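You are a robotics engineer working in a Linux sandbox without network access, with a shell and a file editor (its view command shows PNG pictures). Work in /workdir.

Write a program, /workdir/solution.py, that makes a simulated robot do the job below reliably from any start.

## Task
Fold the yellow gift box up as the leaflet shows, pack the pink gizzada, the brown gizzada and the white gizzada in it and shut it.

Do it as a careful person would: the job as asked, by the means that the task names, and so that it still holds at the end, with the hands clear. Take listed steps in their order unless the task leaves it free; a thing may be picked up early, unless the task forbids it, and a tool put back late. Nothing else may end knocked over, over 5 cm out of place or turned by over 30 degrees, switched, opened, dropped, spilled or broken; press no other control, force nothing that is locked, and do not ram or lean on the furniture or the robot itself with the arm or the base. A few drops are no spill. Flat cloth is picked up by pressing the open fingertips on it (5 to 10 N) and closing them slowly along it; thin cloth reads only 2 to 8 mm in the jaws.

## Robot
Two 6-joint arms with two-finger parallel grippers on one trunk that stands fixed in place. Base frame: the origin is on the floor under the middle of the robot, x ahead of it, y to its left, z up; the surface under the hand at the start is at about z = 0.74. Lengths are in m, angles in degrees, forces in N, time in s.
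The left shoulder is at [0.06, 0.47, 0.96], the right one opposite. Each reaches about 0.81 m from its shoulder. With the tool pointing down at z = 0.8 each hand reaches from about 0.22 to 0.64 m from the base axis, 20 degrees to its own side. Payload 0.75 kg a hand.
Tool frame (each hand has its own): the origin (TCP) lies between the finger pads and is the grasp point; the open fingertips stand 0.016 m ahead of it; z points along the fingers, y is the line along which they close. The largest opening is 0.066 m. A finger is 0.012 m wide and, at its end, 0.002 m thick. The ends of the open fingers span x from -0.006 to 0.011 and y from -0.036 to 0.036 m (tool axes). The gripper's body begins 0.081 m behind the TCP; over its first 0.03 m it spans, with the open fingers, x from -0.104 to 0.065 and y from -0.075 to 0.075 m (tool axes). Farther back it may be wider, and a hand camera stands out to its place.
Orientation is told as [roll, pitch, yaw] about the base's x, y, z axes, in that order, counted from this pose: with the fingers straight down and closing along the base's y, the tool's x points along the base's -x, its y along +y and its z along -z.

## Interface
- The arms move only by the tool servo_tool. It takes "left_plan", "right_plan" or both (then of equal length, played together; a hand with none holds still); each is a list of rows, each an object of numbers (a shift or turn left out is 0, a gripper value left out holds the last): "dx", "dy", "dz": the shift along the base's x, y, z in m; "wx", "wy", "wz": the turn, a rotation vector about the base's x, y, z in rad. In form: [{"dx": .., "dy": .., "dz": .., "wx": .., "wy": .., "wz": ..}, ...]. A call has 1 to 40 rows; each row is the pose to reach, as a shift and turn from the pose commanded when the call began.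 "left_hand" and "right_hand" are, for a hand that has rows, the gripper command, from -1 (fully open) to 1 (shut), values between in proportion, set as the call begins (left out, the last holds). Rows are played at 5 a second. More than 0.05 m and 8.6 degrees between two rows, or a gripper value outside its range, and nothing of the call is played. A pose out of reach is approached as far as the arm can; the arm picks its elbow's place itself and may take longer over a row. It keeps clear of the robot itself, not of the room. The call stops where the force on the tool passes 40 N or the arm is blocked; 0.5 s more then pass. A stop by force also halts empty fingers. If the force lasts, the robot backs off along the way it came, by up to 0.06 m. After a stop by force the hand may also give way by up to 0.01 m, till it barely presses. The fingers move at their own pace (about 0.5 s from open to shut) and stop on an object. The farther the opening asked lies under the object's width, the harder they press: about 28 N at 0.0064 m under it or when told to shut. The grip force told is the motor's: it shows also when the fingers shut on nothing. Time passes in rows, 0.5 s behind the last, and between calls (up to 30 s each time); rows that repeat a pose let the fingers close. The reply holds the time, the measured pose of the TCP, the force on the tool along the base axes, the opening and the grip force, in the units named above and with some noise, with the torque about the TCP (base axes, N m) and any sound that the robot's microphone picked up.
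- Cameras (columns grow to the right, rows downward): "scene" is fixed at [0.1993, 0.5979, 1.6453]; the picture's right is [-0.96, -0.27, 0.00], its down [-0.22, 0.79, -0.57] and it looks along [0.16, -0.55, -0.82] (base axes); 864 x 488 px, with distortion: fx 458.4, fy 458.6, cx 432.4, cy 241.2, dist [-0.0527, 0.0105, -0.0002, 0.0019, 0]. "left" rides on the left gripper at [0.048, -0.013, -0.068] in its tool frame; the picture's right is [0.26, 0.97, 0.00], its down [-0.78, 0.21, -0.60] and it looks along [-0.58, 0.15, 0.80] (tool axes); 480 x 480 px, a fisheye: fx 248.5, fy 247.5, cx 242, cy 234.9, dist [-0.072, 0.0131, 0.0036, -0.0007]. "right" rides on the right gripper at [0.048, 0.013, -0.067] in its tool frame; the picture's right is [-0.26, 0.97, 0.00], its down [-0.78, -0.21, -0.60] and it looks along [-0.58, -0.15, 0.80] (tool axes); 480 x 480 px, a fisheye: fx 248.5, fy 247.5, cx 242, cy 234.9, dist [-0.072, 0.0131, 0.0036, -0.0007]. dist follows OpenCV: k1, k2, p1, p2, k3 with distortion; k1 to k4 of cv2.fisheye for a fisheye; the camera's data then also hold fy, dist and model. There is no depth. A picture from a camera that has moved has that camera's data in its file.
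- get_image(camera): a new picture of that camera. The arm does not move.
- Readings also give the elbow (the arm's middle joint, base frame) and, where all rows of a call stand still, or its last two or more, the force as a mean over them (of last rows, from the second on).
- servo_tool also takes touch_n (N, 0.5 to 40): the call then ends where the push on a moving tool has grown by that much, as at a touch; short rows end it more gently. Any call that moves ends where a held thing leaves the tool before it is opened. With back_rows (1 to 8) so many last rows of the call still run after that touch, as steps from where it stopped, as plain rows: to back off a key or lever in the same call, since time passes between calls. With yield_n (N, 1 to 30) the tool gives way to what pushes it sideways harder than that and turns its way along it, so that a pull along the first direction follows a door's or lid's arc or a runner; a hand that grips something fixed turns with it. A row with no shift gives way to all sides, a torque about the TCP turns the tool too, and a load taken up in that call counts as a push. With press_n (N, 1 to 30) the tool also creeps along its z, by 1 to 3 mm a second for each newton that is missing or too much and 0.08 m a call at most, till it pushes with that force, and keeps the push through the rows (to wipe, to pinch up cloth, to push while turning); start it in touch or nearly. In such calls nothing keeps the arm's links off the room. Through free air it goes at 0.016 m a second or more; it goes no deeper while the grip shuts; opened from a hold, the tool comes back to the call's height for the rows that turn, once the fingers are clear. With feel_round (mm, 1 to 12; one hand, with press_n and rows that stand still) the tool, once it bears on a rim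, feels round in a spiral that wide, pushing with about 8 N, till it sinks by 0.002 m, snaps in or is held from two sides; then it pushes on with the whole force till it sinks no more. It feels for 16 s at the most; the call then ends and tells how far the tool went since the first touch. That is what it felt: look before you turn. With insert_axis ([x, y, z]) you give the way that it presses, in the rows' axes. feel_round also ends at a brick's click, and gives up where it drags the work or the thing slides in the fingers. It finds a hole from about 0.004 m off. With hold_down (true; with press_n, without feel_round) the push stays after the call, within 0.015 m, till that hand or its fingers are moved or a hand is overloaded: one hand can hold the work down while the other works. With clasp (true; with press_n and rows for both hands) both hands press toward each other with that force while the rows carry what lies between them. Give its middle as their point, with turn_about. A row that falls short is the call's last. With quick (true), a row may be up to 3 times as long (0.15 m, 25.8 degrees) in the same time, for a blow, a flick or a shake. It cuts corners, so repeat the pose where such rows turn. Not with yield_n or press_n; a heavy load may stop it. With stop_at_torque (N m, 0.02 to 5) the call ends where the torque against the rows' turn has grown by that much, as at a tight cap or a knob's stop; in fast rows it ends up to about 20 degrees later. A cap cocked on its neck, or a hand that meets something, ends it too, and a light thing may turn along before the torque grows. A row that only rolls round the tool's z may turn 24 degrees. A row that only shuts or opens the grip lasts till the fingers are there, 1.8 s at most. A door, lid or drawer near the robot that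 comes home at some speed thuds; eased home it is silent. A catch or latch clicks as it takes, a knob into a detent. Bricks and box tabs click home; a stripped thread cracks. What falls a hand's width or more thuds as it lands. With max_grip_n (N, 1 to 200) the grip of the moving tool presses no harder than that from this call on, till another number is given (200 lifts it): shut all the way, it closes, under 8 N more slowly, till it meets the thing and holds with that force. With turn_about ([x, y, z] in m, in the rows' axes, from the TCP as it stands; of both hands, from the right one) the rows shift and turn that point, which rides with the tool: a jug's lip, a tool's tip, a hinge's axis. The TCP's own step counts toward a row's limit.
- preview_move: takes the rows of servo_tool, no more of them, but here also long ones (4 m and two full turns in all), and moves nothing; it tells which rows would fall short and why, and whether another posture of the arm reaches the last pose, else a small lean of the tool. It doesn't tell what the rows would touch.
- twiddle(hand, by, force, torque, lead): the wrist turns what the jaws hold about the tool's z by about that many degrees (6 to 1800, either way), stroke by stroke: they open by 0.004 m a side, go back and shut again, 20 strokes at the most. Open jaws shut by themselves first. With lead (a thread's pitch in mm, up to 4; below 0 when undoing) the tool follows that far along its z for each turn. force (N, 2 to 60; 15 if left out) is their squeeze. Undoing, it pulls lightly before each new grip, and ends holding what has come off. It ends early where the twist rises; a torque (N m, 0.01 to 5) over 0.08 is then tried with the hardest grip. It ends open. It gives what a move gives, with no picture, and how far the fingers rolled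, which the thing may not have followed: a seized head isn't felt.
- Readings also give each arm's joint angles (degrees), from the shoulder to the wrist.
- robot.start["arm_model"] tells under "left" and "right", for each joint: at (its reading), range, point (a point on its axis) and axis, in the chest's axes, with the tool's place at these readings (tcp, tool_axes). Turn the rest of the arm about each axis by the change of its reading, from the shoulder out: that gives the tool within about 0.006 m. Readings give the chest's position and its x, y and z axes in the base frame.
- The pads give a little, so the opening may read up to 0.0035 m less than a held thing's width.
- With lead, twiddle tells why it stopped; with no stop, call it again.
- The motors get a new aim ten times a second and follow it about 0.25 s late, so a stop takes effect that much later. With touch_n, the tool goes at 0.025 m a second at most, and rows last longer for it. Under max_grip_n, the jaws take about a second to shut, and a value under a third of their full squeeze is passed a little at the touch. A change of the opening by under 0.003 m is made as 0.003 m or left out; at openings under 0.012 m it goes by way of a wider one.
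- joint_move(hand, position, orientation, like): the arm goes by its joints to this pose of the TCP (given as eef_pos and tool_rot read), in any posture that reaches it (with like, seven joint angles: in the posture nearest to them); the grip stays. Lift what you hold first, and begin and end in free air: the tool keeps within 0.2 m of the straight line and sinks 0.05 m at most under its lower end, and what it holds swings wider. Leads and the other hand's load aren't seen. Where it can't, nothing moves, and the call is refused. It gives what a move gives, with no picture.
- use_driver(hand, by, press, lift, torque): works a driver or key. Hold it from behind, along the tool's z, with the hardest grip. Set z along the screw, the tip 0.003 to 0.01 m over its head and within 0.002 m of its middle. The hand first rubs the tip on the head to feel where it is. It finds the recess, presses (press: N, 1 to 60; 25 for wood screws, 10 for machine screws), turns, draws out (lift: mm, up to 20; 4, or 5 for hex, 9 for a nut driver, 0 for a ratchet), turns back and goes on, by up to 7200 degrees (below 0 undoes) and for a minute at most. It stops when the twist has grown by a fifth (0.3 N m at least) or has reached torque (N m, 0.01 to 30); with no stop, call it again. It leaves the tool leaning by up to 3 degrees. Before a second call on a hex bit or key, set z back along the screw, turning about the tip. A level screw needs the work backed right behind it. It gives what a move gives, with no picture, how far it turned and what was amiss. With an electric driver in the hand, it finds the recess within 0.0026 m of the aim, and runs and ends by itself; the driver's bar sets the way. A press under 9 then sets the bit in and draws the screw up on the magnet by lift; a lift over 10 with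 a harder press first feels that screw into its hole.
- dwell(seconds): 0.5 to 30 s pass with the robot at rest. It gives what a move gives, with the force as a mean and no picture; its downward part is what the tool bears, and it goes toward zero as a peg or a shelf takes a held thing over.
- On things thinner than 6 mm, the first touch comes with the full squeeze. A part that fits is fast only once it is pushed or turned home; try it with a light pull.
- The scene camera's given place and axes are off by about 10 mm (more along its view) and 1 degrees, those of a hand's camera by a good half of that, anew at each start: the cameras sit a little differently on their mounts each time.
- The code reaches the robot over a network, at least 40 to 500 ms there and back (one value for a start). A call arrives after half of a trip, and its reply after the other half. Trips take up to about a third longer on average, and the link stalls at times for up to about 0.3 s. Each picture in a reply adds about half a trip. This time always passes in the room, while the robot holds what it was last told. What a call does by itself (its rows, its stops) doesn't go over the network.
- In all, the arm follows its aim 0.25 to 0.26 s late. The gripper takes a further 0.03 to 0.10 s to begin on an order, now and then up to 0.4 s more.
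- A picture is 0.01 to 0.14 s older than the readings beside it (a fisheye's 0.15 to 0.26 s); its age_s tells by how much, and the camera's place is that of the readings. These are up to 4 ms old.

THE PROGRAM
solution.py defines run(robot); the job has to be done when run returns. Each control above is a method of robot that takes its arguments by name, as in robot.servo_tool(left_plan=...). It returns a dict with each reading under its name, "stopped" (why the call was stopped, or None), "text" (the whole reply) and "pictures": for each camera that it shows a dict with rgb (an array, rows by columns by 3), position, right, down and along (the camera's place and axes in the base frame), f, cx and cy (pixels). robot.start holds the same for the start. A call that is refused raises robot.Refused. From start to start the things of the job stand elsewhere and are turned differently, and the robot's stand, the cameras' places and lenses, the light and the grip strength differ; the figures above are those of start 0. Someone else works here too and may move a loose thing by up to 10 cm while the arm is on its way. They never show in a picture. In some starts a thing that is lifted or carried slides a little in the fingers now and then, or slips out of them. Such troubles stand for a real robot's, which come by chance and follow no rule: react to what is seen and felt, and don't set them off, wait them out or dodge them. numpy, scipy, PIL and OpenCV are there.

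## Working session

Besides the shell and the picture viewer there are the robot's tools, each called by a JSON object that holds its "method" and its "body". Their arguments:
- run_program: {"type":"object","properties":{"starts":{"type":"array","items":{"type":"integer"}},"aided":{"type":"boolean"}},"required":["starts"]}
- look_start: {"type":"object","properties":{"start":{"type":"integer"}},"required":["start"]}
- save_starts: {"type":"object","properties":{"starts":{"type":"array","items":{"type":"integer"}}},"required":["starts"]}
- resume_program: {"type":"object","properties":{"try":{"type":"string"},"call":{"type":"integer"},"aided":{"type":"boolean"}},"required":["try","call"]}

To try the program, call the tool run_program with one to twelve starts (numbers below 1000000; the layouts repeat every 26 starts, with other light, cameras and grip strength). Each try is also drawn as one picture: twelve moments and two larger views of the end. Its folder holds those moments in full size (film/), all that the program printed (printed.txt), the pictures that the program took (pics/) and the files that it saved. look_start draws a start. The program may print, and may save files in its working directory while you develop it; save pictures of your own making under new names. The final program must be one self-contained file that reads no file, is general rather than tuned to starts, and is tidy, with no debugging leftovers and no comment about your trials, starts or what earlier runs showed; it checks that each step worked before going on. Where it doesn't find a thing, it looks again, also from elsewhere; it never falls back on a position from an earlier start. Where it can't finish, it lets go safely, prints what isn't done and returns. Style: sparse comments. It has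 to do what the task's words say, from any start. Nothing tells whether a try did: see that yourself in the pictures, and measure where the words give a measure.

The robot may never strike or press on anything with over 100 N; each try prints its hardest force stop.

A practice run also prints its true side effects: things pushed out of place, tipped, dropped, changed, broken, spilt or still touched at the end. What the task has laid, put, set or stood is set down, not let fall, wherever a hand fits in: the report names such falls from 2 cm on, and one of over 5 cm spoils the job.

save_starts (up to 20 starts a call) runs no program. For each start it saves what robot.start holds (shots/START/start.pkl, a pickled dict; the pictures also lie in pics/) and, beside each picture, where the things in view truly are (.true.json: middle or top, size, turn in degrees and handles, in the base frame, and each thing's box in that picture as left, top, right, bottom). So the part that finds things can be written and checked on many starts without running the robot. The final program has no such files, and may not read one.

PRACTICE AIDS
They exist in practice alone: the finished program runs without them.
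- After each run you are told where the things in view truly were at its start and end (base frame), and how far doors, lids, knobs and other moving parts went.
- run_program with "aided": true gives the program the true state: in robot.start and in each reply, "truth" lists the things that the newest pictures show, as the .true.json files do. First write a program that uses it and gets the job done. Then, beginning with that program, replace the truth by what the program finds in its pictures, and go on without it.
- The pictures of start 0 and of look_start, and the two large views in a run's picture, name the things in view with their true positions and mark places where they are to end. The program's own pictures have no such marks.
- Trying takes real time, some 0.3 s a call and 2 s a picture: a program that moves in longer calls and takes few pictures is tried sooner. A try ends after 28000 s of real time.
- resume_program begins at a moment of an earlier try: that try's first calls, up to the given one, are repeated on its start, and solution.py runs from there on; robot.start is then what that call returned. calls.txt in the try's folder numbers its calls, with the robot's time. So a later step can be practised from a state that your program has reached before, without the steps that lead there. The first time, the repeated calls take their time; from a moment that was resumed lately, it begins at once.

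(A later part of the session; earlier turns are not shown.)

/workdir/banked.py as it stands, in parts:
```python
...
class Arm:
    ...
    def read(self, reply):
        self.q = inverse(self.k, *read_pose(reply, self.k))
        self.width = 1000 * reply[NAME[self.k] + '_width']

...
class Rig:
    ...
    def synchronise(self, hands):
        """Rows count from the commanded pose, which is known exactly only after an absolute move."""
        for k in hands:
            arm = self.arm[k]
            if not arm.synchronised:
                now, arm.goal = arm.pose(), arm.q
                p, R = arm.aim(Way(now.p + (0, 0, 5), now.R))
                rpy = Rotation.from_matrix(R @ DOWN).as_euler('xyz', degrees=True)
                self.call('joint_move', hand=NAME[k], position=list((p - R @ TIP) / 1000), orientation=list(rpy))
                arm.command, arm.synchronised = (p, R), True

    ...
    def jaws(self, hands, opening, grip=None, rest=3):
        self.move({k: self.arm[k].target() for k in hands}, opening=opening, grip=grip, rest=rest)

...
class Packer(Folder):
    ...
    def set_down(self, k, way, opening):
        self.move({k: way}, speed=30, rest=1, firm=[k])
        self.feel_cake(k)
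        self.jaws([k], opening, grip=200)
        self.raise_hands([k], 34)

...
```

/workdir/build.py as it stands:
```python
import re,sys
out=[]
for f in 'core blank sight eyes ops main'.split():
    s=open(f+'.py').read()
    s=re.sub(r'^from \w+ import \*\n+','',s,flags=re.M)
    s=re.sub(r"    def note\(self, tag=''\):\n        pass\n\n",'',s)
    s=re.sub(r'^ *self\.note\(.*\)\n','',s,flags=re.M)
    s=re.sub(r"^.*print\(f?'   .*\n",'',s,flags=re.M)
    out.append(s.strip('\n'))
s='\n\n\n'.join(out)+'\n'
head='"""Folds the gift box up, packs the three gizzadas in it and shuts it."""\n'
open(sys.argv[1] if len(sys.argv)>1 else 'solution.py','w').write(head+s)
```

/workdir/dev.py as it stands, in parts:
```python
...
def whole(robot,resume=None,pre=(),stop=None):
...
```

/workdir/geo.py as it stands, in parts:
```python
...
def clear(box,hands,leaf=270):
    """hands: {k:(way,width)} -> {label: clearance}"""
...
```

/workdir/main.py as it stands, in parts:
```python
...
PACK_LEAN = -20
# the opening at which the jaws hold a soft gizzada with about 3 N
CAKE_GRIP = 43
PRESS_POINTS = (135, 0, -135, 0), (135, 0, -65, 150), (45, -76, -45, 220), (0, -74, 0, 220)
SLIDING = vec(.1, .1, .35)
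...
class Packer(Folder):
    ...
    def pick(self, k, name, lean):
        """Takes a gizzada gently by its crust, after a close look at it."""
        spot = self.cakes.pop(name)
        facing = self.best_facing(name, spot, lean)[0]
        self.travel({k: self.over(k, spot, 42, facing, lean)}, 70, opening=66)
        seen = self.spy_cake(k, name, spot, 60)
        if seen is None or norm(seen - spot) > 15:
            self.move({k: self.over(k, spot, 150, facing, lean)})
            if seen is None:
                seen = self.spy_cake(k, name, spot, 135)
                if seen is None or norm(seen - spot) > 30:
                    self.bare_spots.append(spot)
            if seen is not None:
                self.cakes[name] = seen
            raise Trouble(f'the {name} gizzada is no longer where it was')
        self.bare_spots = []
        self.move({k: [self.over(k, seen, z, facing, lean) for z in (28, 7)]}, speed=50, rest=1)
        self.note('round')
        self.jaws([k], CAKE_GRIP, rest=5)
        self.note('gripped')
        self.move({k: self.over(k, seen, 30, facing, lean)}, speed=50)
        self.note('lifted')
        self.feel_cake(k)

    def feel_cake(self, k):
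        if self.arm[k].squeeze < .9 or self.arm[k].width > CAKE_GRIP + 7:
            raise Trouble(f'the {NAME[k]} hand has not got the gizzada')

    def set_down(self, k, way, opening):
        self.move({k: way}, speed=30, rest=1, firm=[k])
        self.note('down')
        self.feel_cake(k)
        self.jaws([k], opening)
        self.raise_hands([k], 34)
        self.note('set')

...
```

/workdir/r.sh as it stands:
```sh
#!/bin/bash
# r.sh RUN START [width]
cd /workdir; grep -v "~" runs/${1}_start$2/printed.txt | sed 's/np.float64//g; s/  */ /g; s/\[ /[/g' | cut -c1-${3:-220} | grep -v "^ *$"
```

{"method": "resume_program", "body": {"try": "092_start54", "call": 111}}

```text
start 54: the program ran to its end; ended at 245 s after 21 calls; force stops 0; side effects: pink gizzada broken; picture: runs/093_start54/film.png
truly, at the start (base frame, m): yellow gift box middle [0.399, -0.086, 0.741], turned 7.0 degrees; pink gizzada middle [0.241, 0.223, 0.749], turned -154.0 degrees; yellow gift box inside top [0.398, -0.082, 0.743], turned 7.0 degrees; brown gizzada middle [0.341, 0.295, 0.749], turned 95.0 degrees; white gizzada middle [0.343, -0.37, 0.749], turned -149.0 degrees; yellow gift box tuck flap middle [0.372, 0.133, 0.741], turned to 0.0 degrees (shut 90.0, open 0.0); yellow gift box lid middle [0.38, 0.063, 0.741], turned to -0.0 degrees (shut 90.0, open 0.0); yellow gift box left lid wing middle [0.267, 0.05, 0.741], turned to 0.0 degrees (shut 90.0, open 0.0); yellow gift box back wall middle [0.389, -0.011, 0.741], turned to -0.0 degrees (shut 90.0, open 0.0); yellow gift box left back ear middle [0.264, -0.028, 0.741], turned to 0.0 degrees (shut 90.0, open 0.0); yellow gift box right lid wing middle [0.493, 0.078, 0.741], turned to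 0.0 degrees (shut 90.0, open 0.0); yellow gift box right back ear middle [0.516, 0.004, 0.741], turned to 0.0 degrees (shut 90.0, open 0.0); yellow gift box front wall middle [0.408, -0.16, 0.741], turned to 0.0 degrees (shut 90.0, open 0.0); yellow gift box left front ear middle [0.282, -0.175, 0.741], turned to -0.0 degrees (shut 90.0, open 0.0); yellow gift box left outer wall middle [0.267, -0.102, 0.741], turned to -0.0 degrees (shut 90.0, open 0.0); yellow gift box left wall top middle [0.24, -0.105, 0.741], turned to 0.0 degrees (shut 90.0, open 0.0)
truly, at the end (base frame, m): yellow gift box middle [0.399, -0.086, 0.741], turned 7.0 degrees; pink gizzada middle [0.239, 0.222, 0.749], turned -155.0 degrees; yellow gift box inside top [0.398, -0.082, 0.743], turned 7.0 degrees; brown gizzada middle [0.341, 0.295, 0.749], turned 95.0 degrees; white gizzada middle [0.343, -0.37, 0.749], turned -149.0 degrees; yellow gift box tuck flap middle [0.372, 0.133, 0.741], turned to 0.0 degrees (shut 90.0, open 0.0); yellow gift box left lid wing middle [0.267, 0.05, 0.741], turned to 0.0 degrees (shut 90.0, open 0.0); yellow gift box lid middle [0.38, 0.063, 0.741], turned to -0.0 degrees (shut 90.0, open 0.0); yellow gift box left back ear middle [0.264, -0.028, 0.741], turned to 0.0 degrees (shut 90.0, open 0.0); yellow gift box back wall middle [0.389, -0.011, 0.741], turned to -0.0 degrees (shut 90.0, open 0.0); yellow gift box left front ear middle [0.282, -0.175, 0.741], turned to -0.0 degrees (shut 90.0, open 0.0); yellow gift box right lid wing middle [0.493, 0.078, 0.741], turned to 0.0 degrees (shut 90.0, open 0.0); yellow gift box front wall middle [0.408, -0.16, 0.741], turned to 0.0 degrees (shut 90.0, open 0.0); yellow gift box left outer wall middle [0.267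, -0.102, 0.741], turned to -0.0 degrees (shut 90.0, open 0.0); yellow gift box left wall top middle [0.24, -0.105, 0.741], turned to 0.0 degrees (shut 90.0, open 0.0); yellow gift box left inner wall middle [0.214, -0.109, 0.741], turned to 0.0 degrees (shut 90.0, open 0.0)
truly, parts that move: yellow gift box tuck flap turns from 90 (shut) to 0 (open) degrees: 0 at the start, 0 to 0 on the way, 0 at the end; yellow gift box lid turns from 90 (shut) to 0 (open) degrees: -0 at the start, -0 to -0 on the way, -0 at the end; yellow gift box left lid wing turns from 90 (shut) to 0 (open) degrees: 0 at the start, 0 to 0 on the way, 0 at the end; yellow gift box back wall turns from 90 (shut) to 0 (open) degrees: -0 at the start, -0 to -0 on the way, -0 at the end; yellow gift box left back ear turns from 90 (shut) to 0 (open) degrees: 0 at the start, 0 to 0 on the way, 0 at the end; yellow gift box right lid wing turns from 90 (shut) to 0 (open) degrees: 0 at the start, 0 to 0 on the way, 0 at the end; yellow gift box right back ear turns from 90 (shut) to 0 (open) degrees: 0 at the start, 0 to 0 on the way, 0 at the end; yellow gift box front wall turns from 90 (shut) to 0 (open) degrees: 0 at the start, 0 to 0 on the way, 0 at the end
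start 207.7 0.0444 1.4 stopped in row 4
  dwell 209.5 0.0426 3.9 
None n3  211.1 0.0426 4.0 
66 n2  212.5 0.0657 0.2 
43 n1  214.1 0.0429 0.1 stopped in row 1
  dwell 215.9 0.0435 1.3 
None n3  217.4 0.0435 2.2 
66 n2  218.8 0.066 0.0 
45 n6  220.3 0.0447 0.1 stopped in row 2
  dwell 222.2 0.045 1.2 
None n3  223.6 0.045 0.8 
66 n2  225.1 0.066 0.0 
43 n8 3.5 228.2 0.0417 2.4 stopped in row 6
  dwell 230.1 0.0429 1.3 
  dwell 231.9 0.0429 1.3 
None n3  233.4 0.0429 1.5 
66 n2 200 234.8 0.066 0.1 
43 n8 5.5 237.8 0.0429 1.4 stopped in row 5
  dwell 239.8 0.0429 1.8 
  dwell 241.6 0.0429 1.5 
None n3  243.1 0.0429 1.5 
66 n2 200 244.6 0.066 0.0
```

```bash
cd /workdir && cat > solution.py <<'E'
def run(robot):
    out=[]
    def show(r): out.append(f"{r['left_width']*1000:.1f}/{r['left_finger_force']:.1f}{'!' if r['stopped'] else ''}");return r['left_width']*1000
    def go(w=None,n=2,**kw):
        if w is not None: kw['left_hand']=1-w/33
        return show(robot.servo_tool(left_plan=[{}]*n,**kw))
    def line(tag): print(tag,' '.join(out));out.clear()
    for i in range(4):
        for w in (54,50.6,47.3,44): go(w)
        go();go();line('steps');go(66,max_grip_n=200);out.clear()
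    for lim in (2,2,2.5,2.5,3,3):
        go(40,8,max_grip_n=lim)
        for j in range(6): go(n=5)
        line(f'lim {lim}');go(66,max_grip_n=200);out.clear()
    for w in (54,50.6,47.3,44): go(w)
    go();go();line('steps');go(66)
E
```

```text
(no output)
```

{"method": "resume_program", "body": {"try": "092_start54", "call": 110}}

```text
start 54: the program ran to its end; ended at 356 s after 83 calls; force stops 0; side effects: pink gizzada broken; picture: runs/094_start54/film.png
truly, at the start (base frame, m): yellow gift box middle [0.399, -0.086, 0.741], turned 7.0 degrees; pink gizzada middle [0.241, 0.223, 0.749], turned -154.0 degrees; yellow gift box inside top [0.398, -0.082, 0.743], turned 7.0 degrees; brown gizzada middle [0.341, 0.295, 0.749], turned 95.0 degrees; white gizzada middle [0.343, -0.37, 0.749], turned -149.0 degrees; yellow gift box tuck flap middle [0.372, 0.133, 0.741], turned to 0.0 degrees (shut 90.0, open 0.0); yellow gift box lid middle [0.38, 0.063, 0.741], turned to -0.0 degrees (shut 90.0, open 0.0); yellow gift box left lid wing middle [0.267, 0.05, 0.741], turned to 0.0 degrees (shut 90.0, open 0.0); yellow gift box back wall middle [0.389, -0.011, 0.741], turned to -0.0 degrees (shut 90.0, open 0.0); yellow gift box left back ear middle [0.264, -0.028, 0.741], turned to 0.0 degrees (shut 90.0, open 0.0); yellow gift box right lid wing middle [0.493, 0.078, 0.741], turned to 0.0 degrees (shut 90.0, open 0.0); yellow gift box right back ear middle [0.516, 0.004, 0.741], turned to 0.0 degrees (shut 90.0, open 0.0); yellow gift box front wall middle [0.408, -0.16, 0.741], turned to 0.0 degrees (shut 90.0, open 0.0); yellow gift box left front ear middle [0.282, -0.175, 0.741], turned to -0.0 degrees (shut 90.0, open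 0.0); yellow gift box left outer wall middle [0.267, -0.102, 0.741], turned to -0.0 degrees (shut 90.0, open 0.0); yellow gift box left wall top middle [0.24, -0.105, 0.741], turned to 0.0 degrees (shut 90.0, open 0.0)
truly, at the end (base frame, m): yellow gift box middle [0.399, -0.086, 0.741], turned 7.0 degrees; pink gizzada middle [0.241, 0.221, 0.749], turned -155.0 degrees; yellow gift box inside top [0.398, -0.082, 0.743], turned 7.0 degrees; brown gizzada middle [0.341, 0.295, 0.749], turned 95.0 degrees; white gizzada middle [0.343, -0.37, 0.749], turned -149.0 degrees; yellow gift box tuck flap middle [0.372, 0.133, 0.741], turned to 0.0 degrees (shut 90.0, open 0.0); yellow gift box left lid wing middle [0.267, 0.05, 0.741], turned to 0.0 degrees (shut 90.0, open 0.0); yellow gift box lid middle [0.38, 0.063, 0.741], turned to -0.0 degrees (shut 90.0, open 0.0); yellow gift box left back ear middle [0.264, -0.028, 0.741], turned to 0.0 degrees (shut 90.0, open 0.0); yellow gift box back wall middle [0.389, -0.011, 0.741], turned to -0.0 degrees (shut 90.0, open 0.0); yellow gift box left front ear middle [0.282, -0.175, 0.741], turned to -0.0 degrees (shut 90.0, open 0.0); yellow gift box right lid wing middle [0.493, 0.078, 0.741], turned to 0.0 degrees (shut 90.0, open 0.0); yellow gift box front wall middle [0.408, -0.16, 0.741], turned to 0.0 degrees (shut 90.0, open 0.0); yellow gift box left outer wall middle [0.267, -0.102, 0.741], turned to -0.0 degrees (shut 90.0, open 0.0); yellow gift box left wall top middle [0.24, -0.105, 0.741], turned to 0.0 degrees (shut 90.0, open 0.0); yellow gift box left inner wall middle [0.214, -0.109, 0.741], turned to 0.0 degrees (shut 90.0, open 0.0)
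truly, parts that move: yellow gift box tuck flap turns from 90 (shut) to 0 (open) degrees: 0 at the start, 0 to 0 on the way, 0 at the end; yellow gift box lid turns from 90 (shut) to 0 (open) degrees: -0 at the start, -0 to -0 on the way, -0 at the end; yellow gift box left lid wing turns from 90 (shut) to 0 (open) degrees: 0 at the start, 0 to 0 on the way, 0 at the end; yellow gift box back wall turns from 90 (shut) to 0 (open) degrees: -0 at the start, -0 to -0 on the way, -0 at the end; yellow gift box left back ear turns from 90 (shut) to 0 (open) degrees: 0 at the start, 0 to 0 on the way, 0 at the end; yellow gift box right lid wing turns from 90 (shut) to 0 (open) degrees: 0 at the start, 0 to 0 on the way, 0 at the end; yellow gift box right back ear turns from 90 (shut) to 0 (open) degrees: 0 at the start, 0 to 0 on the way, 0 at the end; yellow gift box front wall turns from 90 (shut) to 0 (open) degrees: 0 at the start, 0 to 0 on the way, 0 at the end
steps 54.0/0.1 48.9/1.4 46.8/0.4! 42.3/4.1! 42.3/3.7 42.3/4.0
steps 54.0/0.2 50.7/0.1 47.1/1.0 42.9/3.8! 42.9/3.2 42.9/3.4
steps 54.0/0.1 51.0/0.2 45.0/2.1! 42.3/4.4! 44.4/7.7 44.1/0.7
steps 54.0/0.1 51.0/0.0 47.1/0.3 45.0/0.1! 44.7/0.4 44.1/1.1
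lim 2 40.2/0.1! 40.8/2.3 40.8/1.8 40.8/1.5 40.8/1.3 40.8/1.9 40.8/1.8
lim 2 40.8/2.1 40.8/1.9 40.8/1.6 40.8/1.6 40.8/2.6 40.8/1.3 40.8/1.9
lim 2.5 40.5/1.5 40.5/2.0 40.5/1.9 40.5/1.6 40.5/1.6 40.5/1.7 40.5/1.6
lim 2.5 39.9/2.2! 39.9/2.1 39.9/2.5 39.9/2.1 39.9/2.1 39.9/2.5 39.9/2.5
lim 3 40.8/1.8 40.8/2.4 39.9/0.5! 40.5/1.9 40.5/1.9 40.5/1.4 40.5/2.2
lim 3 39.9/0.0! 40.2/2.1 40.2/1.4 40.2/1.7 40.2/1.0 40.2/1.7 40.2/1.9
steps 54.0/0.2 51.0/0.1 47.1/0.1 44.1/0.4 44.1/0.2 44.1/0.1
```

```bash
cd /workdir && cat > solution.py <<'E'
def run(robot):
    out=[]
    def show(r): out.append(f"{r['left_width']*1000:.1f}/{r['left_finger_force']:.1f}{'!' if r['stopped'] else ''}")
    def go(w=None,n=2,**kw):
        if w is not None: kw['left_hand']=1-w/33
        return show(robot.servo_tool(left_plan=[{}]*n,**kw))
    def line(tag): print(tag,' '.join(out));out.clear()
    for lim in (1.5,1.5,1.5,2,2,2,2,2.5,2.5,2.5,3.5,3.5,3.5,2):
        go(30,8,max_grip_n=lim)
        for j in range(7): go(n=5)
        line(f'lim {lim}');go(66);go(max_grip_n=200);out.clear()
E
```

```text
(no output)
```

{"method": "resume_program", "body": {"try": "092_start54", "call": 110}}

```text
start 54: the program ran to its end; ended at 487 s after 140 calls; force stops 0; side effects: none; picture: runs/095_start54/film.png
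truly, at the start (base frame, m): yellow gift box middle [0.399, -0.086, 0.741], turned 7.0 degrees; pink gizzada middle [0.241, 0.223, 0.749], turned -154.0 degrees; yellow gift box inside top [0.398, -0.082, 0.743], turned 7.0 degrees; brown gizzada middle [0.341, 0.295, 0.749], turned 95.0 degrees; white gizzada middle [0.343, -0.37, 0.749], turned -149.0 degrees; yellow gift box tuck flap middle [0.372, 0.133, 0.741], turned to 0.0 degrees (shut 90.0, open 0.0); yellow gift box lid middle [0.38, 0.063, 0.741], turned to -0.0 degrees (shut 90.0, open 0.0); yellow gift box left lid wing middle [0.267, 0.05, 0.741], turned to 0.0 degrees (shut 90.0, open 0.0); yellow gift box back wall middle [0.389, -0.011, 0.741], turned to -0.0 degrees (shut 90.0, open 0.0); yellow gift box left back ear middle [0.264, -0.028, 0.741], turned to 0.0 degrees (shut 90.0, open 0.0); yellow gift box right lid wing middle [0.493, 0.078, 0.741], turned to 0.0 degrees (shut 90.0, open 0.0); yellow gift box right back ear middle [0.516, 0.004, 0.741], turned to 0.0 degrees (shut 90.0, open 0.0); yellow gift box front wall middle [0.408, -0.16, 0.741], turned to 0.0 degrees (shut 90.0, open 0.0); yellow gift box left front ear middle [0.282, -0.175, 0.741], turned to -0.0 degrees (shut 90.0, open 0.0); yellow gift box left outer wall middle [0.267, -0.102, 0.741], turned to -0.0 degrees (shut 90.0, open 0.0); yellow gift box left wall top middle [0.24, -0.105, 0.741], turned to 0.0 degrees (shut 90.0, open 0.0)
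truly, at the end (base frame, m): yellow gift box middle [0.399, -0.086, 0.741], turned 7.0 degrees; pink gizzada middle [0.24, 0.219, 0.749], turned -157.0 degrees; yellow gift box inside top [0.398, -0.082, 0.743], turned 7.0 degrees; brown gizzada middle [0.341, 0.295, 0.749], turned 95.0 degrees; white gizzada middle [0.343, -0.37, 0.749], turned -149.0 degrees; yellow gift box tuck flap middle [0.372, 0.133, 0.741], turned to 0.0 degrees (shut 90.0, open 0.0); yellow gift box left lid wing middle [0.267, 0.05, 0.741], turned to 0.0 degrees (shut 90.0, open 0.0); yellow gift box lid middle [0.38, 0.063, 0.741], turned to -0.0 degrees (shut 90.0, open 0.0); yellow gift box left back ear middle [0.264, -0.028, 0.741], turned to 0.0 degrees (shut 90.0, open 0.0); yellow gift box back wall middle [0.389, -0.011, 0.741], turned to -0.0 degrees (shut 90.0, open 0.0); yellow gift box left front ear middle [0.282, -0.175, 0.741], turned to -0.0 degrees (shut 90.0, open 0.0); yellow gift box right lid wing middle [0.493, 0.078, 0.741], turned to 0.0 degrees (shut 90.0, open 0.0); yellow gift box front wall middle [0.408, -0.16, 0.741], turned to 0.0 degrees (shut 90.0, open 0.0); yellow gift box left outer wall middle [0.267, -0.102, 0.741], turned to -0.0 degrees (shut 90.0, open 0.0); yellow gift box left wall top middle [0.24, -0.105, 0.741], turned to 0.0 degrees (shut 90.0, open 0.0); yellow gift box left inner wall middle [0.214, -0.109, 0.741], turned to 0.0 degrees (shut 90.0, open 0.0)
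truly, parts that move: yellow gift box tuck flap turns from 90 (shut) to 0 (open) degrees: 0 at the start, 0 to 0 on the way, 0 at the end; yellow gift box lid turns from 90 (shut) to 0 (open) degrees: -0 at the start, -0 to -0 on the way, -0 at the end; yellow gift box left lid wing turns from 90 (shut) to 0 (open) degrees: 0 at the start, 0 to 0 on the way, 0 at the end; yellow gift box back wall turns from 90 (shut) to 0 (open) degrees: -0 at the start, -0 to -0 on the way, -0 at the end; yellow gift box left back ear turns from 90 (shut) to 0 (open) degrees: 0 at the start, 0 to 0 on the way, 0 at the end; yellow gift box right lid wing turns from 90 (shut) to 0 (open) degrees: 0 at the start, 0 to 0 on the way, 0 at the end; yellow gift box right back ear turns from 90 (shut) to 0 (open) degrees: 0 at the start, 0 to 0 on the way, 0 at the end; yellow gift box front wall turns from 90 (shut) to 0 (open) degrees: 0 at the start, 0 to 0 on the way, 0 at the end
lim 1.5 43.8/3.2 43.8/3.4 43.8/2.4 43.8/3.6 43.8/3.2 43.8/2.9 43.8/3.0 43.8/2.4
lim 1.5 45.9/1.9 45.9/2.4 45.9/2.1 45.9/2.5 45.9/2.1 45.9/1.9 45.9/2.1 45.9/2.2
lim 1.5 45.9/2.7 45.9/1.9 45.9/2.0 45.9/2.5 45.6/1.9 45.6/1.9 45.6/2.2 45.6/1.6
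lim 2 43.5/3.9 43.5/3.5 43.5/3.5 43.5/3.6 43.5/3.3 43.5/3.7 43.5/3.1 43.5/3.4
lim 2 41.4/1.0 41.4/4.2 41.4/4.6 41.4/5.0 41.4/4.7 41.4/4.7 41.4/4.3 41.4/4.6
lim 2 44.1/2.1 44.1/2.6 44.1/2.6 44.1/2.1 44.1/2.3 44.1/2.4 44.1/2.7 44.1/2.5
lim 2 41.4/1.5 41.7/4.0 41.7/4.2 41.7/3.4 41.7/4.3 41.7/3.8 41.7/3.9 41.7/3.8
lim 2.5 43.5/2.9 43.5/3.7 43.5/2.7 43.5/2.5 43.5/2.6 43.5/2.5 43.5/2.6 43.5/3.0
lim 2.5 44.4/2.3 44.4/2.0 44.4/2.1 44.4/1.8 44.4/2.2 44.4/2.5 44.4/1.8 44.4/2.6
lim 2.5 43.2/2.7 43.2/2.8 43.2/3.4 43.2/3.3 43.2/2.7 43.2/2.8 43.2/2.7 43.2/2.9
lim 3.5 40.8/0.6 41.4/4.5 41.4/4.9 41.4/5.0 41.4/4.7 41.4/4.5 41.4/4.2 41.4/4.7
lim 3.5 40.8/3.1 41.4/4.3 41.4/4.8 41.4/4.5 41.4/4.5 41.4/5.1 41.4/4.3 41.4/4.6
lim 3.5 43.8/2.5 43.8/2.8 43.8/2.7 43.8/2.4 43.8/2.1 43.8/2.5 43.8/3.4 43.8/2.8
lim 2 40.8/1.2 41.7/3.9 41.7/4.2 41.7/4.5 41.7/4.3 41.7/4.4 41.7/4.1 41.7/4.8
```

```bash
cd /workdir && python3 - <<'E'
def sub(f,a,b):
    s=open(f).read(); assert s.count(a)==1,(f,a,s.count(a)); open(f,'w').write(s.replace(a,b))
sub('main.py',"""# the opening at which the jaws hold a soft gizzada with about 3 N
CAKE_GRIP = 43
""","")
sub('main.py',"self.jaws([k], CAKE_GRIP, rest=5)","self.jaws([k], 36, grip=2, rest=7)")
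sub('main.py',"""        if self.arm[k].squeeze < .9 or self.arm[k].width > CAKE_GRIP + 7:
""","""        arm = self.arm[k]
        if arm.width > 55 or arm.width < 39 and arm.squeeze < 1.5:
""")
sub('main.py',"self.jaws([k], opening)","self.jaws([k], opening, grip=200)")
E
python3 build.py built.py && diff banked.py built.py
cat > solution.py <<'E'
import sys; sys.path.insert(0,'/workdir')
from dev import *
def run(robot):
    whole(robot,resume=('080_start42',409),stop='fold the tuck')
E
```

```text
139c139
<         self.width = 1000 * reply[NAME[self.k] + '_width']
---
>         self.width, self.squeeze = 1000 * reply[NAME[self.k] + '_width'], reply[NAME[self.k] + '_finger_force']
929,930c929
<         held = min(self.arm[k].width for k in hands) > 48
<         if held:
---
>         if min(self.arm[k].width for k in hands) > 48:
932c931,933
<         self.move(arc((end, -20, -12), 6), turn=25)
---
>             self.move(arc((end, -20, -12), 6), turn=25)
>         else:
>             self.raise_hands(hands, 8)
934d934
<         return held
1312c1312
<         self.jaws([k], 36, grip=3.5, rest=7)
---
>         self.jaws([k], 36, grip=2, rest=7)
1317c1317,1318
<         if not 39 < self.arm[k].width < 55:
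---
>         arm = self.arm[k]
>         if arm.width > 55 or arm.width < 39 and arm.squeeze < 1.5:
```

{"method": "resume_program", "body": {"try": "080_start42", "call": 409, "aided": true}}

```text
start 42: the program ran to its end; ended at 930 s after 64 calls; force stops 1, the hardest at 40 N; side effects: none; picture: runs/096_start42/film.png
truly, at the start (base frame, m): yellow gift box middle [0.365, 0.013, 0.741], turned 136.0 degrees; pink gizzada middle [0.465, 0.203, 0.749], turned 1.0 degrees; yellow gift box inside top [0.362, 0.011, 0.743], turned 136.0 degrees; brown gizzada middle [0.505, 0.32, 0.749], turned -68.0 degrees; white gizzada middle [0.356, -0.292, 0.749], turned -32.0 degrees; yellow gift box right front ear middle [0.326, 0.155, 0.741], turned to -0.0 degrees (shut 90.0, open 0.0); yellow gift box right wall top middle [0.251, 0.125, 0.741], turned to -0.0 degrees (shut 90.0, open 0.0); yellow gift box right outer wall middle [0.271, 0.106, 0.741], turned to -0.0 degrees (shut 90.0, open 0.0); yellow gift box right inner wall middle [0.232, 0.144, 0.741], turned to -0.0 degrees (shut 90.0, open 0.0); yellow gift box front wall middle [0.418, 0.067, 0.741], turned to 0.0 degrees (shut 90.0, open 0.0); yellow gift box left lid wing middle [0.341, -0.174, 0.741], turned to 0.0 degrees (shut 90.0, open 0.0); yellow gift box left back ear middle [0.404, -0.129, 0.741], turned to 0.0 degrees (shut 90.0, open 0.0); yellow gift box lid middle [0.26, -0.093, 0.741], turned to -0.0 degrees (shut 90.0, open 0.0); yellow gift box back wall middle [0.312, -0.041, 0.741], turned to -0.0 degrees (shut 90.0, open 0.0); yellow gift box tuck flap middle [0.211, -0.143, 0.741], turned to 0.0 degrees (shut 90.0, open 0.0); yellow gift box right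 back ear middle [0.223, 0.049, 0.741], turned to 0.0 degrees (shut 90.0, open 0.0)
truly, at the end (base frame, m): yellow gift box middle [0.392, 0.018, 0.741], turned -91.0 degrees; pink gizzada middle [0.396, 0.078, 0.752], turned -1.0 degrees; yellow gift box inside top [0.396, 0.018, 0.743], turned -91.0 degrees; brown gizzada middle [0.396, -0.046, 0.752], turned -66.0 degrees; white gizzada middle [0.398, 0.017, 0.752], turned 26.0 degrees; yellow gift box left lid wing middle [0.445, 0.131, 0.841], turned to 0.8 degrees (shut 90.0, open 0.0); yellow gift box right lid wing middle [0.442, -0.097, 0.841], turned to 2.3 degrees (shut 90.0, open 0.0); yellow gift box tuck flap middle [0.444, 0.017, 0.91], turned to 0.0 degrees (shut 90.0, open 0.0); yellow gift box left wall top middle [0.393, 0.123, 0.79], turned to 80.6 degrees (shut 90.0, open 0.0); yellow gift box right wall top middle [0.391, -0.087, 0.79], turned to 79.9 degrees (shut 90.0, open 0.0); yellow gift box lid middle [0.444, 0.017, 0.839], turned to -0.1 degrees (shut 90.0, open 0.0); yellow gift box left inner wall middle [0.393, 0.119, 0.767], turned to 98.5 degrees (shut 90.0, open 0.0); yellow gift box left outer wall middle [0.393, 0.126, 0.766], turned to 89.5 degrees (shut 90.0, open 0.0); yellow gift box right inner wall middle [0.391, -0.084, 0.767], turned to 99.1 degrees (shut 90.0, open 0.0); yellow gift box right outer wall middle [0.391, -0.091, 0.766], turned to 89.5 degrees (shut 90.0, open 0.0); yellow gift box back wall middle [0.443, 0.017, 0.766], turned to 89.7 degrees (shut 90.0, open 0.0)
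truly, parts that move: yellow gift box right front ear turns from 90 (shut) to 0 (open) degrees: -0 at the start, -73.4 to 172 on the way, 89.4 at the end; yellow gift box right wall top turns from 90 (shut) to 0 (open) degrees: -0 at the start, -0 to 99 on the way, 79.9 at the end; yellow gift box right outer wall turns from 90 (shut) to 0 (open) degrees: -0 at the start, -2.1 to 90.8 on the way, 89.5 at the end; yellow gift box right inner wall turns from 90 (shut) to 0 (open) degrees: -0 at the start, -0 to 102.4 on the way, 99.1 at the end; yellow gift box front wall turns from 90 (shut) to 0 (open) degrees: 0 at the start, 0 to 159.2 on the way, 89.9 at the end; yellow gift box left lid wing turns from 90 (shut) to 0 (open) degrees: 0 at the start, 0 to 0.9 on the way, 0.8 at the end; yellow gift box left back ear turns from 90 (shut) to 0 (open) degrees: 0 at the start, -51.1 to 172 on the way, 89.4 at the end; yellow gift box lid turns from 90 (shut) to 0 (open) degrees: -0 at the start, -7.3 to 7.6 on the way, -0.1 at the end
```

```bash
cd /workdir && ./r.sh 096 42 150 | grep "gripped\|lifted\|down\|==\|!!\|While" | sed 's/| box.*//'; python3 build.py && cmp solution.py built.py && echo rebuilt
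```

```text
== pack the pink gizzada call 409 t 808.2
414 gripped | l [-337 -53 6] e[1 1 -1] w46.5 g2.0 | r [139 23 210] e[0 0 2] w66.0 g0.1 | pink [-338.5 -55.8 9. ] 
415 lifted | l [-338 -54 30] e[0 0 0] w46.5 g1.5 | pink [-340.5 -56.9 33. ] 
419 down | l [-44 3 9] e[0 0 0] w46.5 g1.6 | pink [-46.4 2. 12. ] 
== pack the brown gizzada call 426 t 839.0
431 gripped | l [-301 114 7] e[2 3 0] w46.5 g2.2 | r [139 24 207] e[0 1 -1] w66.0 g0.1 | brown [-304.5 108.8 9. ] 
432 lifted | l [-303 112 29] e[0 0 -1] w46.2 g0.6 | brown [-306.4 105.7 32. ] 
436 down | l [44 5 10] e[0 2 1] w46.2 g1.4 | brown [42.3 2.5 12. ] 
== make room for the white gizzada call 443 t 872.0
== pack the white gizzada call 456 t 896.8
461 gripped | l [-140 17 209] e[0 -1 1] w66.0 g0.0 | r [361 62 6] e[0 -1 -1] w45.9 g2.4 
462 lifted | r [362 62 29] e[1 0 -1] w45.9 g1.3 | white [359.9 65. 32. ] 
466 down | r [1 4 8] e[1 1 -1] w45.9 g1.8 | white [-0.2 5.4 12. ] 
== fold the tuck flap call 473 t 929.2
rebuilt
```

```bash
cd /workdir && sed -i 's/self.jaws(\[k\], 36, grip=2, rest=7)/self.jaws([k], 36, grip=2.5, rest=7)/' main.py && python3 build.py && python3 -c "import solution" && diff banked.py solution.py | tail -12 && head -3 solution.py
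```

```text
>             self.raise_hands(hands, 8)
934d934
<         return held
1312c1312
<         self.jaws([k], 36, grip=3.5, rest=7)
---
>         self.jaws([k], 36, grip=2.5, rest=7)
1317c1317,1318
<         if not 39 < self.arm[k].width < 55:
---
>         arm = self.arm[k]
>         if arm.width > 55 or arm.width < 39 and arm.squeeze < 1.5:
"""Folds the gift box up, packs the three gizzadas in it and shuts it."""
from collections import Counter, namedtuple
from contextlib import suppress
```

{"method": "run_program", "body": {"starts": [74,75,77,80,82,84,87,88,90,94,97,99]}}

```text
start 74: the program ran to its end; ended at 881 s after 515 calls; force stops 0; side effects: none; picture: runs/097_start74/film.png
truly, at the start (base frame, m): yellow gift box middle [0.337, -0.035, 0.741], turned -88.0 degrees; pink gizzada middle [0.285, 0.345, 0.749], turned -114.0 degrees; yellow gift box inside top [0.341, -0.035, 0.743], turned -88.0 degrees; brown gizzada middle [0.434, 0.212, 0.749], turned -131.0 degrees; white gizzada middle [0.42, -0.29, 0.749], turned 139.0 degrees; yellow gift box left inner wall middle [0.33, 0.151, 0.741], turned to 0.0 degrees (shut 90.0, open 0.0); yellow gift box left wall top middle [0.331, 0.125, 0.741], turned to 0.0 degrees (shut 90.0, open 0.0); yellow gift box left back ear middle [0.406, 0.095, 0.741], turned to 0.0 degrees (shut 90.0, open 0.0); yellow gift box left outer wall middle [0.332, 0.098, 0.741], turned to -0.0 degrees (shut 90.0, open 0.0); yellow gift box left lid wing middle [0.483, 0.085, 0.741], turned to 0.0 degrees (shut 90.0, open 0.0); yellow gift box left front ear middle [0.258, 0.089, 0.741], turned to -0.0 degrees (shut 90.0, open 0.0); yellow gift box front wall middle [0.261, -0.038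, 0.741], turned to 0.0 degrees (shut 90.0, open 0.0); yellow gift box right front ear middle [0.267, -0.165, 0.741], turned to -0.0 degrees (shut 90.0, open 0.0); yellow gift box right outer wall middle [0.341, -0.167, 0.741], turned to -0.0 degrees (shut 90.0, open 0.0); yellow gift box right wall top middle [0.342, -0.195, 0.741], turned to 0.0 degrees (shut 90.0, open 0.0); yellow gift box right inner wall middle [0.343, -0.221, 0.741], turned to 0.0 degrees (shut 90.0, open 0.0)
truly, at the end (base frame, m): yellow gift box right wall top middle [0.392, -0.099, 0.79], turned to 81.7 degrees (shut 90.0, open 0.0); yellow gift box left wall top middle [0.404, 0.111, 0.79], turned to 80.1 degrees (shut 90.0, open 0.0); yellow gift box right lid wing middle [0.392, -0.089, 0.77], turned to 96.1 degrees (shut 90.0, open 0.0); yellow gift box left lid wing middle [0.403, 0.101, 0.77], turned to 95.7 degrees (shut 90.0, open 0.0); yellow gift box right inner wall middle [0.392, -0.095, 0.767], turned to 97.4 degrees (shut 90.0, open 0.0); yellow gift box right outer wall middle [0.392, -0.103, 0.766], turned to 89.5 degrees (shut 90.0, open 0.0); yellow gift box left inner wall middle [0.403, 0.107, 0.767], turned to 98.9 degrees (shut 90.0, open 0.0); yellow gift box left outer wall middle [0.404, 0.114, 0.766], turned to 89.5 degrees (shut 90.0, open 0.0); yellow gift box lid middle [0.398, 0.006, 0.787], turned to 91.1 degrees (shut 90.0, open 0.0); yellow gift box back wall middle [0.449, 0.003, 0.766], turned to 91.6 degrees (shut 90.0, open 0.0); yellow gift box front wall middle [0.346, 0.009, 0.765], turned to 88.9 degrees (shut 90.0, open 0.0); gift box leaflet middle [0.734, 0.062, 0.873], turned -91.0 degrees
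truly, parts that move: yellow gift box left inner wall turns from 90 (shut) to 0 (open) degrees: 0 at the start, 0 to 109.6 on the way, 98.9 at the end; yellow gift box left wall top turns from 90 (shut) to 0 (open) degrees: 0 at the start, 0 to 98.9 on the way, 80.1 at the end; yellow gift box left back ear turns from 90 (shut) to 0 (open) degrees: 0 at the start, -71.8 to 172 on the way, 89.5 at the end; yellow gift box left outer wall turns from 90 (shut) to 0 (open) degrees: -0 at the start, -0 to 90.7 on the way, 89.5 at the end; yellow gift box left lid wing turns from 90 (shut) to 0 (open) degrees: 0 at the start, 0 to 172 on the way, 95.7 at the end; yellow gift box left front ear turns from 90 (shut) to 0 (open) degrees: -0 at the start, -70.6 to 172 on the way, 89.4 at the end; yellow gift box front wall turns from 90 (shut) to 0 (open) degrees: 0 at the start, 0 to 158.3 on the way, 88.9 at the end; yellow gift box right front ear turns from 90 (shut) to 0 (open) degrees: -0 at the start, -70.6 to 172 on the way, 89.4 at the end
The box is folded, packed and shut.

start 75: the program ran to its end; ended at 920 s after 576 calls; force stops 0; side effects: none; picture: runs/097_start75/film.png
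truly, at the start (base frame, m): yellow gift box middle [0.499, 0.001, 0.741], turned 100.0 degrees; pink gizzada middle [0.361, 0.208, 0.749], turned 113.0 degrees; yellow gift box inside top [0.495, 0.0, 0.743], turned 100.0 degrees; brown gizzada middle [0.569, 0.221, 0.749], turned -52.0 degrees; white gizzada middle [0.436, -0.29, 0.749], turned -147.0 degrees; yellow gift box left lid wing middle [0.37, -0.137, 0.741], turned to 0.0 degrees (shut 90.0, open 0.0); yellow gift box left back ear middle [0.448, -0.137, 0.741], turned to 0.0 degrees (shut 90.0, open 0.0); yellow gift box left wall top middle [0.526, -0.157, 0.741], turned to 0.0 degrees (shut 90.0, open 0.0); yellow gift box left outer wall middle [0.522, -0.13, 0.741], turned to -0.0 degrees (shut 90.0, open 0.0); yellow gift box left inner wall middle [0.531, -0.183, 0.741], turned to 0.0 degrees (shut 90.0, open 0.0); yellow gift box right lid wing middle [0.331, 0.087, 0.741], turned to 0.0 degrees (shut 90.0, open 0.0); yellow gift box lid middle [0.352, -0.025, 0.741], turned to -0.0 degrees (shut 90.0, open 0.0); yellow gift box right back ear middle [0.404, 0.113, 0.741], turned to 0.0 degrees (shut 90.0, open 0.0); yellow gift box tuck flap middle [0.282, -0.037, 0.741], turned to -0.0 degrees (shut 90.0, open 0.0); yellow gift box back wall middle [0.424, -0.012, 0.741], turned to -0.0 degrees (shut 90.0, open 0.0); yellow gift box right inner wall middle [0.467, 0.184, 0.741], turned to 0.0 degrees (shut 90.0, open 0.0)
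truly, at the end (base frame, m): yellow gift box left wall top middle [0.4, 0.123, 0.79], turned to 83.5 degrees (shut 90.0, open 0.0); yellow gift box right wall top middle [0.402, -0.088, 0.79], turned to 84.5 degrees (shut 90.0, open 0.0); yellow gift box left lid wing middle [0.4, 0.112, 0.77], turned to 96.5 degrees (shut 90.0, open 0.0); yellow gift box right lid wing middle [0.402, -0.078, 0.77], turned to 95.8 degrees (shut 90.0, open 0.0); yellow gift box left outer wall middle [0.4, 0.126, 0.766], turned to 89.4 degrees (shut 90.0, open 0.0); yellow gift box left inner wall middle [0.4, 0.119, 0.767], turned to 95.5 degrees (shut 90.0, open 0.0); yellow gift box right outer wall middle [0.402, -0.091, 0.766], turned to 89.4 degrees (shut 90.0, open 0.0); yellow gift box right inner wall middle [0.402, -0.084, 0.767], turned to 94.6 degrees (shut 90.0, open 0.0); yellow gift box lid middle [0.401, 0.017, 0.787], turned to 91.1 degrees (shut 90.0, open 0.0); yellow gift box back wall middle [0.452, 0.018, 0.766], turned to 91.6 degrees (shut 90.0, open 0.0); yellow gift box front wall middle [0.349, 0.017, 0.765], turned to 88.9 degrees (shut 90.0, open 0.0); gift box leaflet middle [0.827, 0.014, 0.873], turned -104.0 degrees
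truly, parts that move: yellow gift box left lid wing turns from 90 (shut) to 0 (open) degrees: 0 at the start, 0 to 172 on the way, 96.5 at the end; yellow gift box left back ear turns from 90 (shut) to 0 (open) degrees: 0 at the start, -61.7 to 172 on the way, 89.4 at the end; yellow gift box left wall top turns from 90 (shut) to 0 (open) degrees: 0 at the start, 0 to 99 on the way, 83.5 at the end; yellow gift box left outer wall turns from 90 (shut) to 0 (open) degrees: -0 at the start, -0 to 90.8 on the way, 89.4 at the end; yellow gift box left inner wall turns from 90 (shut) to 0 (open) degrees: 0 at the start, 0 to 107.9 on the way, 95.5 at the end; yellow gift box right lid wing turns from 90 (shut) to 0 (open) degrees: 0 at the start, -12 to 172 on the way, 95.8 at the end; yellow gift box lid turns from 90 (shut) to 0 (open) degrees: -0 at the start, -10.6 to 91.1 on the way, 91.1 at the end; yellow gift box right back ear turns from 90 (shut) to 0 (open) degrees: 0 at the start, -61.7 to 172 on the way, 89.4 at the end
While trying to set the white gizzada aside: the white gizzada is no longer where it was.
The box is folded, packed and shut.

start 77: the program ran to its end; ended at 876 s after 504 calls; force stops 0; side effects: none; picture: runs/097_start77/film.png
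truly, at the start (base frame, m): yellow gift box middle [0.343, -0.057, 0.741], turned -102.0 degrees; pink gizzada middle [0.439, 0.229, 0.749], turned 2.0 degrees; yellow gift box inside top [0.347, -0.058, 0.743], turned -102.0 degrees; brown gizzada middle [0.518, 0.304, 0.749], turned -20.0 degrees; white gizzada middle [0.382, -0.343, 0.749], turned -96.0 degrees; yellow gift box right back ear middle [0.389, -0.197, 0.741], turned to 0.0 degrees (shut 90.0, open 0.0); yellow gift box right outer wall middle [0.315, -0.187, 0.741], turned to -0.0 degrees (shut 90.0, open 0.0); yellow gift box right wall top middle [0.309, -0.213, 0.741], turned to 0.0 degrees (shut 90.0, open 0.0); yellow gift box right lid wing middle [0.466, -0.2, 0.741], turned to 0.0 degrees (shut 90.0, open 0.0); yellow gift box back wall middle [0.417, -0.073, 0.741], turned to -0.0 degrees (shut 90.0, open 0.0); yellow gift box right inner wall middle [0.304, -0.239, 0.741], turned to 0.0 degrees (shut 90.0, open 0.0); yellow gift box right front ear middle [0.244, -0.166, 0.741], turned to -0.0 degrees (shut 90.0, open 0.0); yellow gift box lid middle [0.489, -0.088, 0.741], turned to -0.0 degrees (shut 90.0, open 0.0); yellow gift box front wall middle [0.269, -0.041, 0.741], turned to 0.0 degrees (shut 90.0, open 0.0); yellow gift box left inner wall middle [0.382, 0.125, 0.741], turned to 0.0 degrees (shut 90.0, open 0.0); yellow gift box tuck flap middle [0.558, -0.103, 0.741], turned to 0.0 degrees (shut 90.0, open 0.0)
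truly, at the end (base frame, m): yellow gift box left wall top middle [0.394, 0.117, 0.79], turned to 79.4 degrees (shut 90.0, open 0.0); yellow gift box right wall top middle [0.398, -0.093, 0.79], turned to 83.3 degrees (shut 90.0, open 0.0); yellow gift box left lid wing middle [0.394, 0.107, 0.77], turned to 96.2 degrees (shut 90.0, open 0.0); yellow gift box left inner wall middle [0.394, 0.114, 0.768], turned to 99.6 degrees (shut 90.0, open 0.0); yellow gift box left outer wall middle [0.394, 0.121, 0.766], turned to 89.5 degrees (shut 90.0, open 0.0); yellow gift box right lid wing middle [0.397, -0.083, 0.77], turned to 96.6 degrees (shut 90.0, open 0.0); yellow gift box right outer wall middle [0.398, -0.096, 0.766], turned to 89.4 degrees (shut 90.0, open 0.0); yellow gift box right inner wall middle [0.397, -0.089, 0.767], turned to 95.8 degrees (shut 90.0, open 0.0); yellow gift box lid middle [0.396, 0.012, 0.787], turned to 91.1 degrees (shut 90.0, open 0.0); yellow gift box back wall middle [0.447, 0.013, 0.766], turned to 91.6 degrees (shut 90.0, open 0.0); yellow gift box front wall middle [0.344, 0.011, 0.765], turned to 88.9 degrees (shut 90.0, open 0.0); yellow gift box tuck flap middle [0.347, 0.011, 0.764], turned to 88.4 degrees (shut 90.0, open 0.0); gift box leaflet middle [0.751, 0.014, 0.873], turned -101.0 degrees
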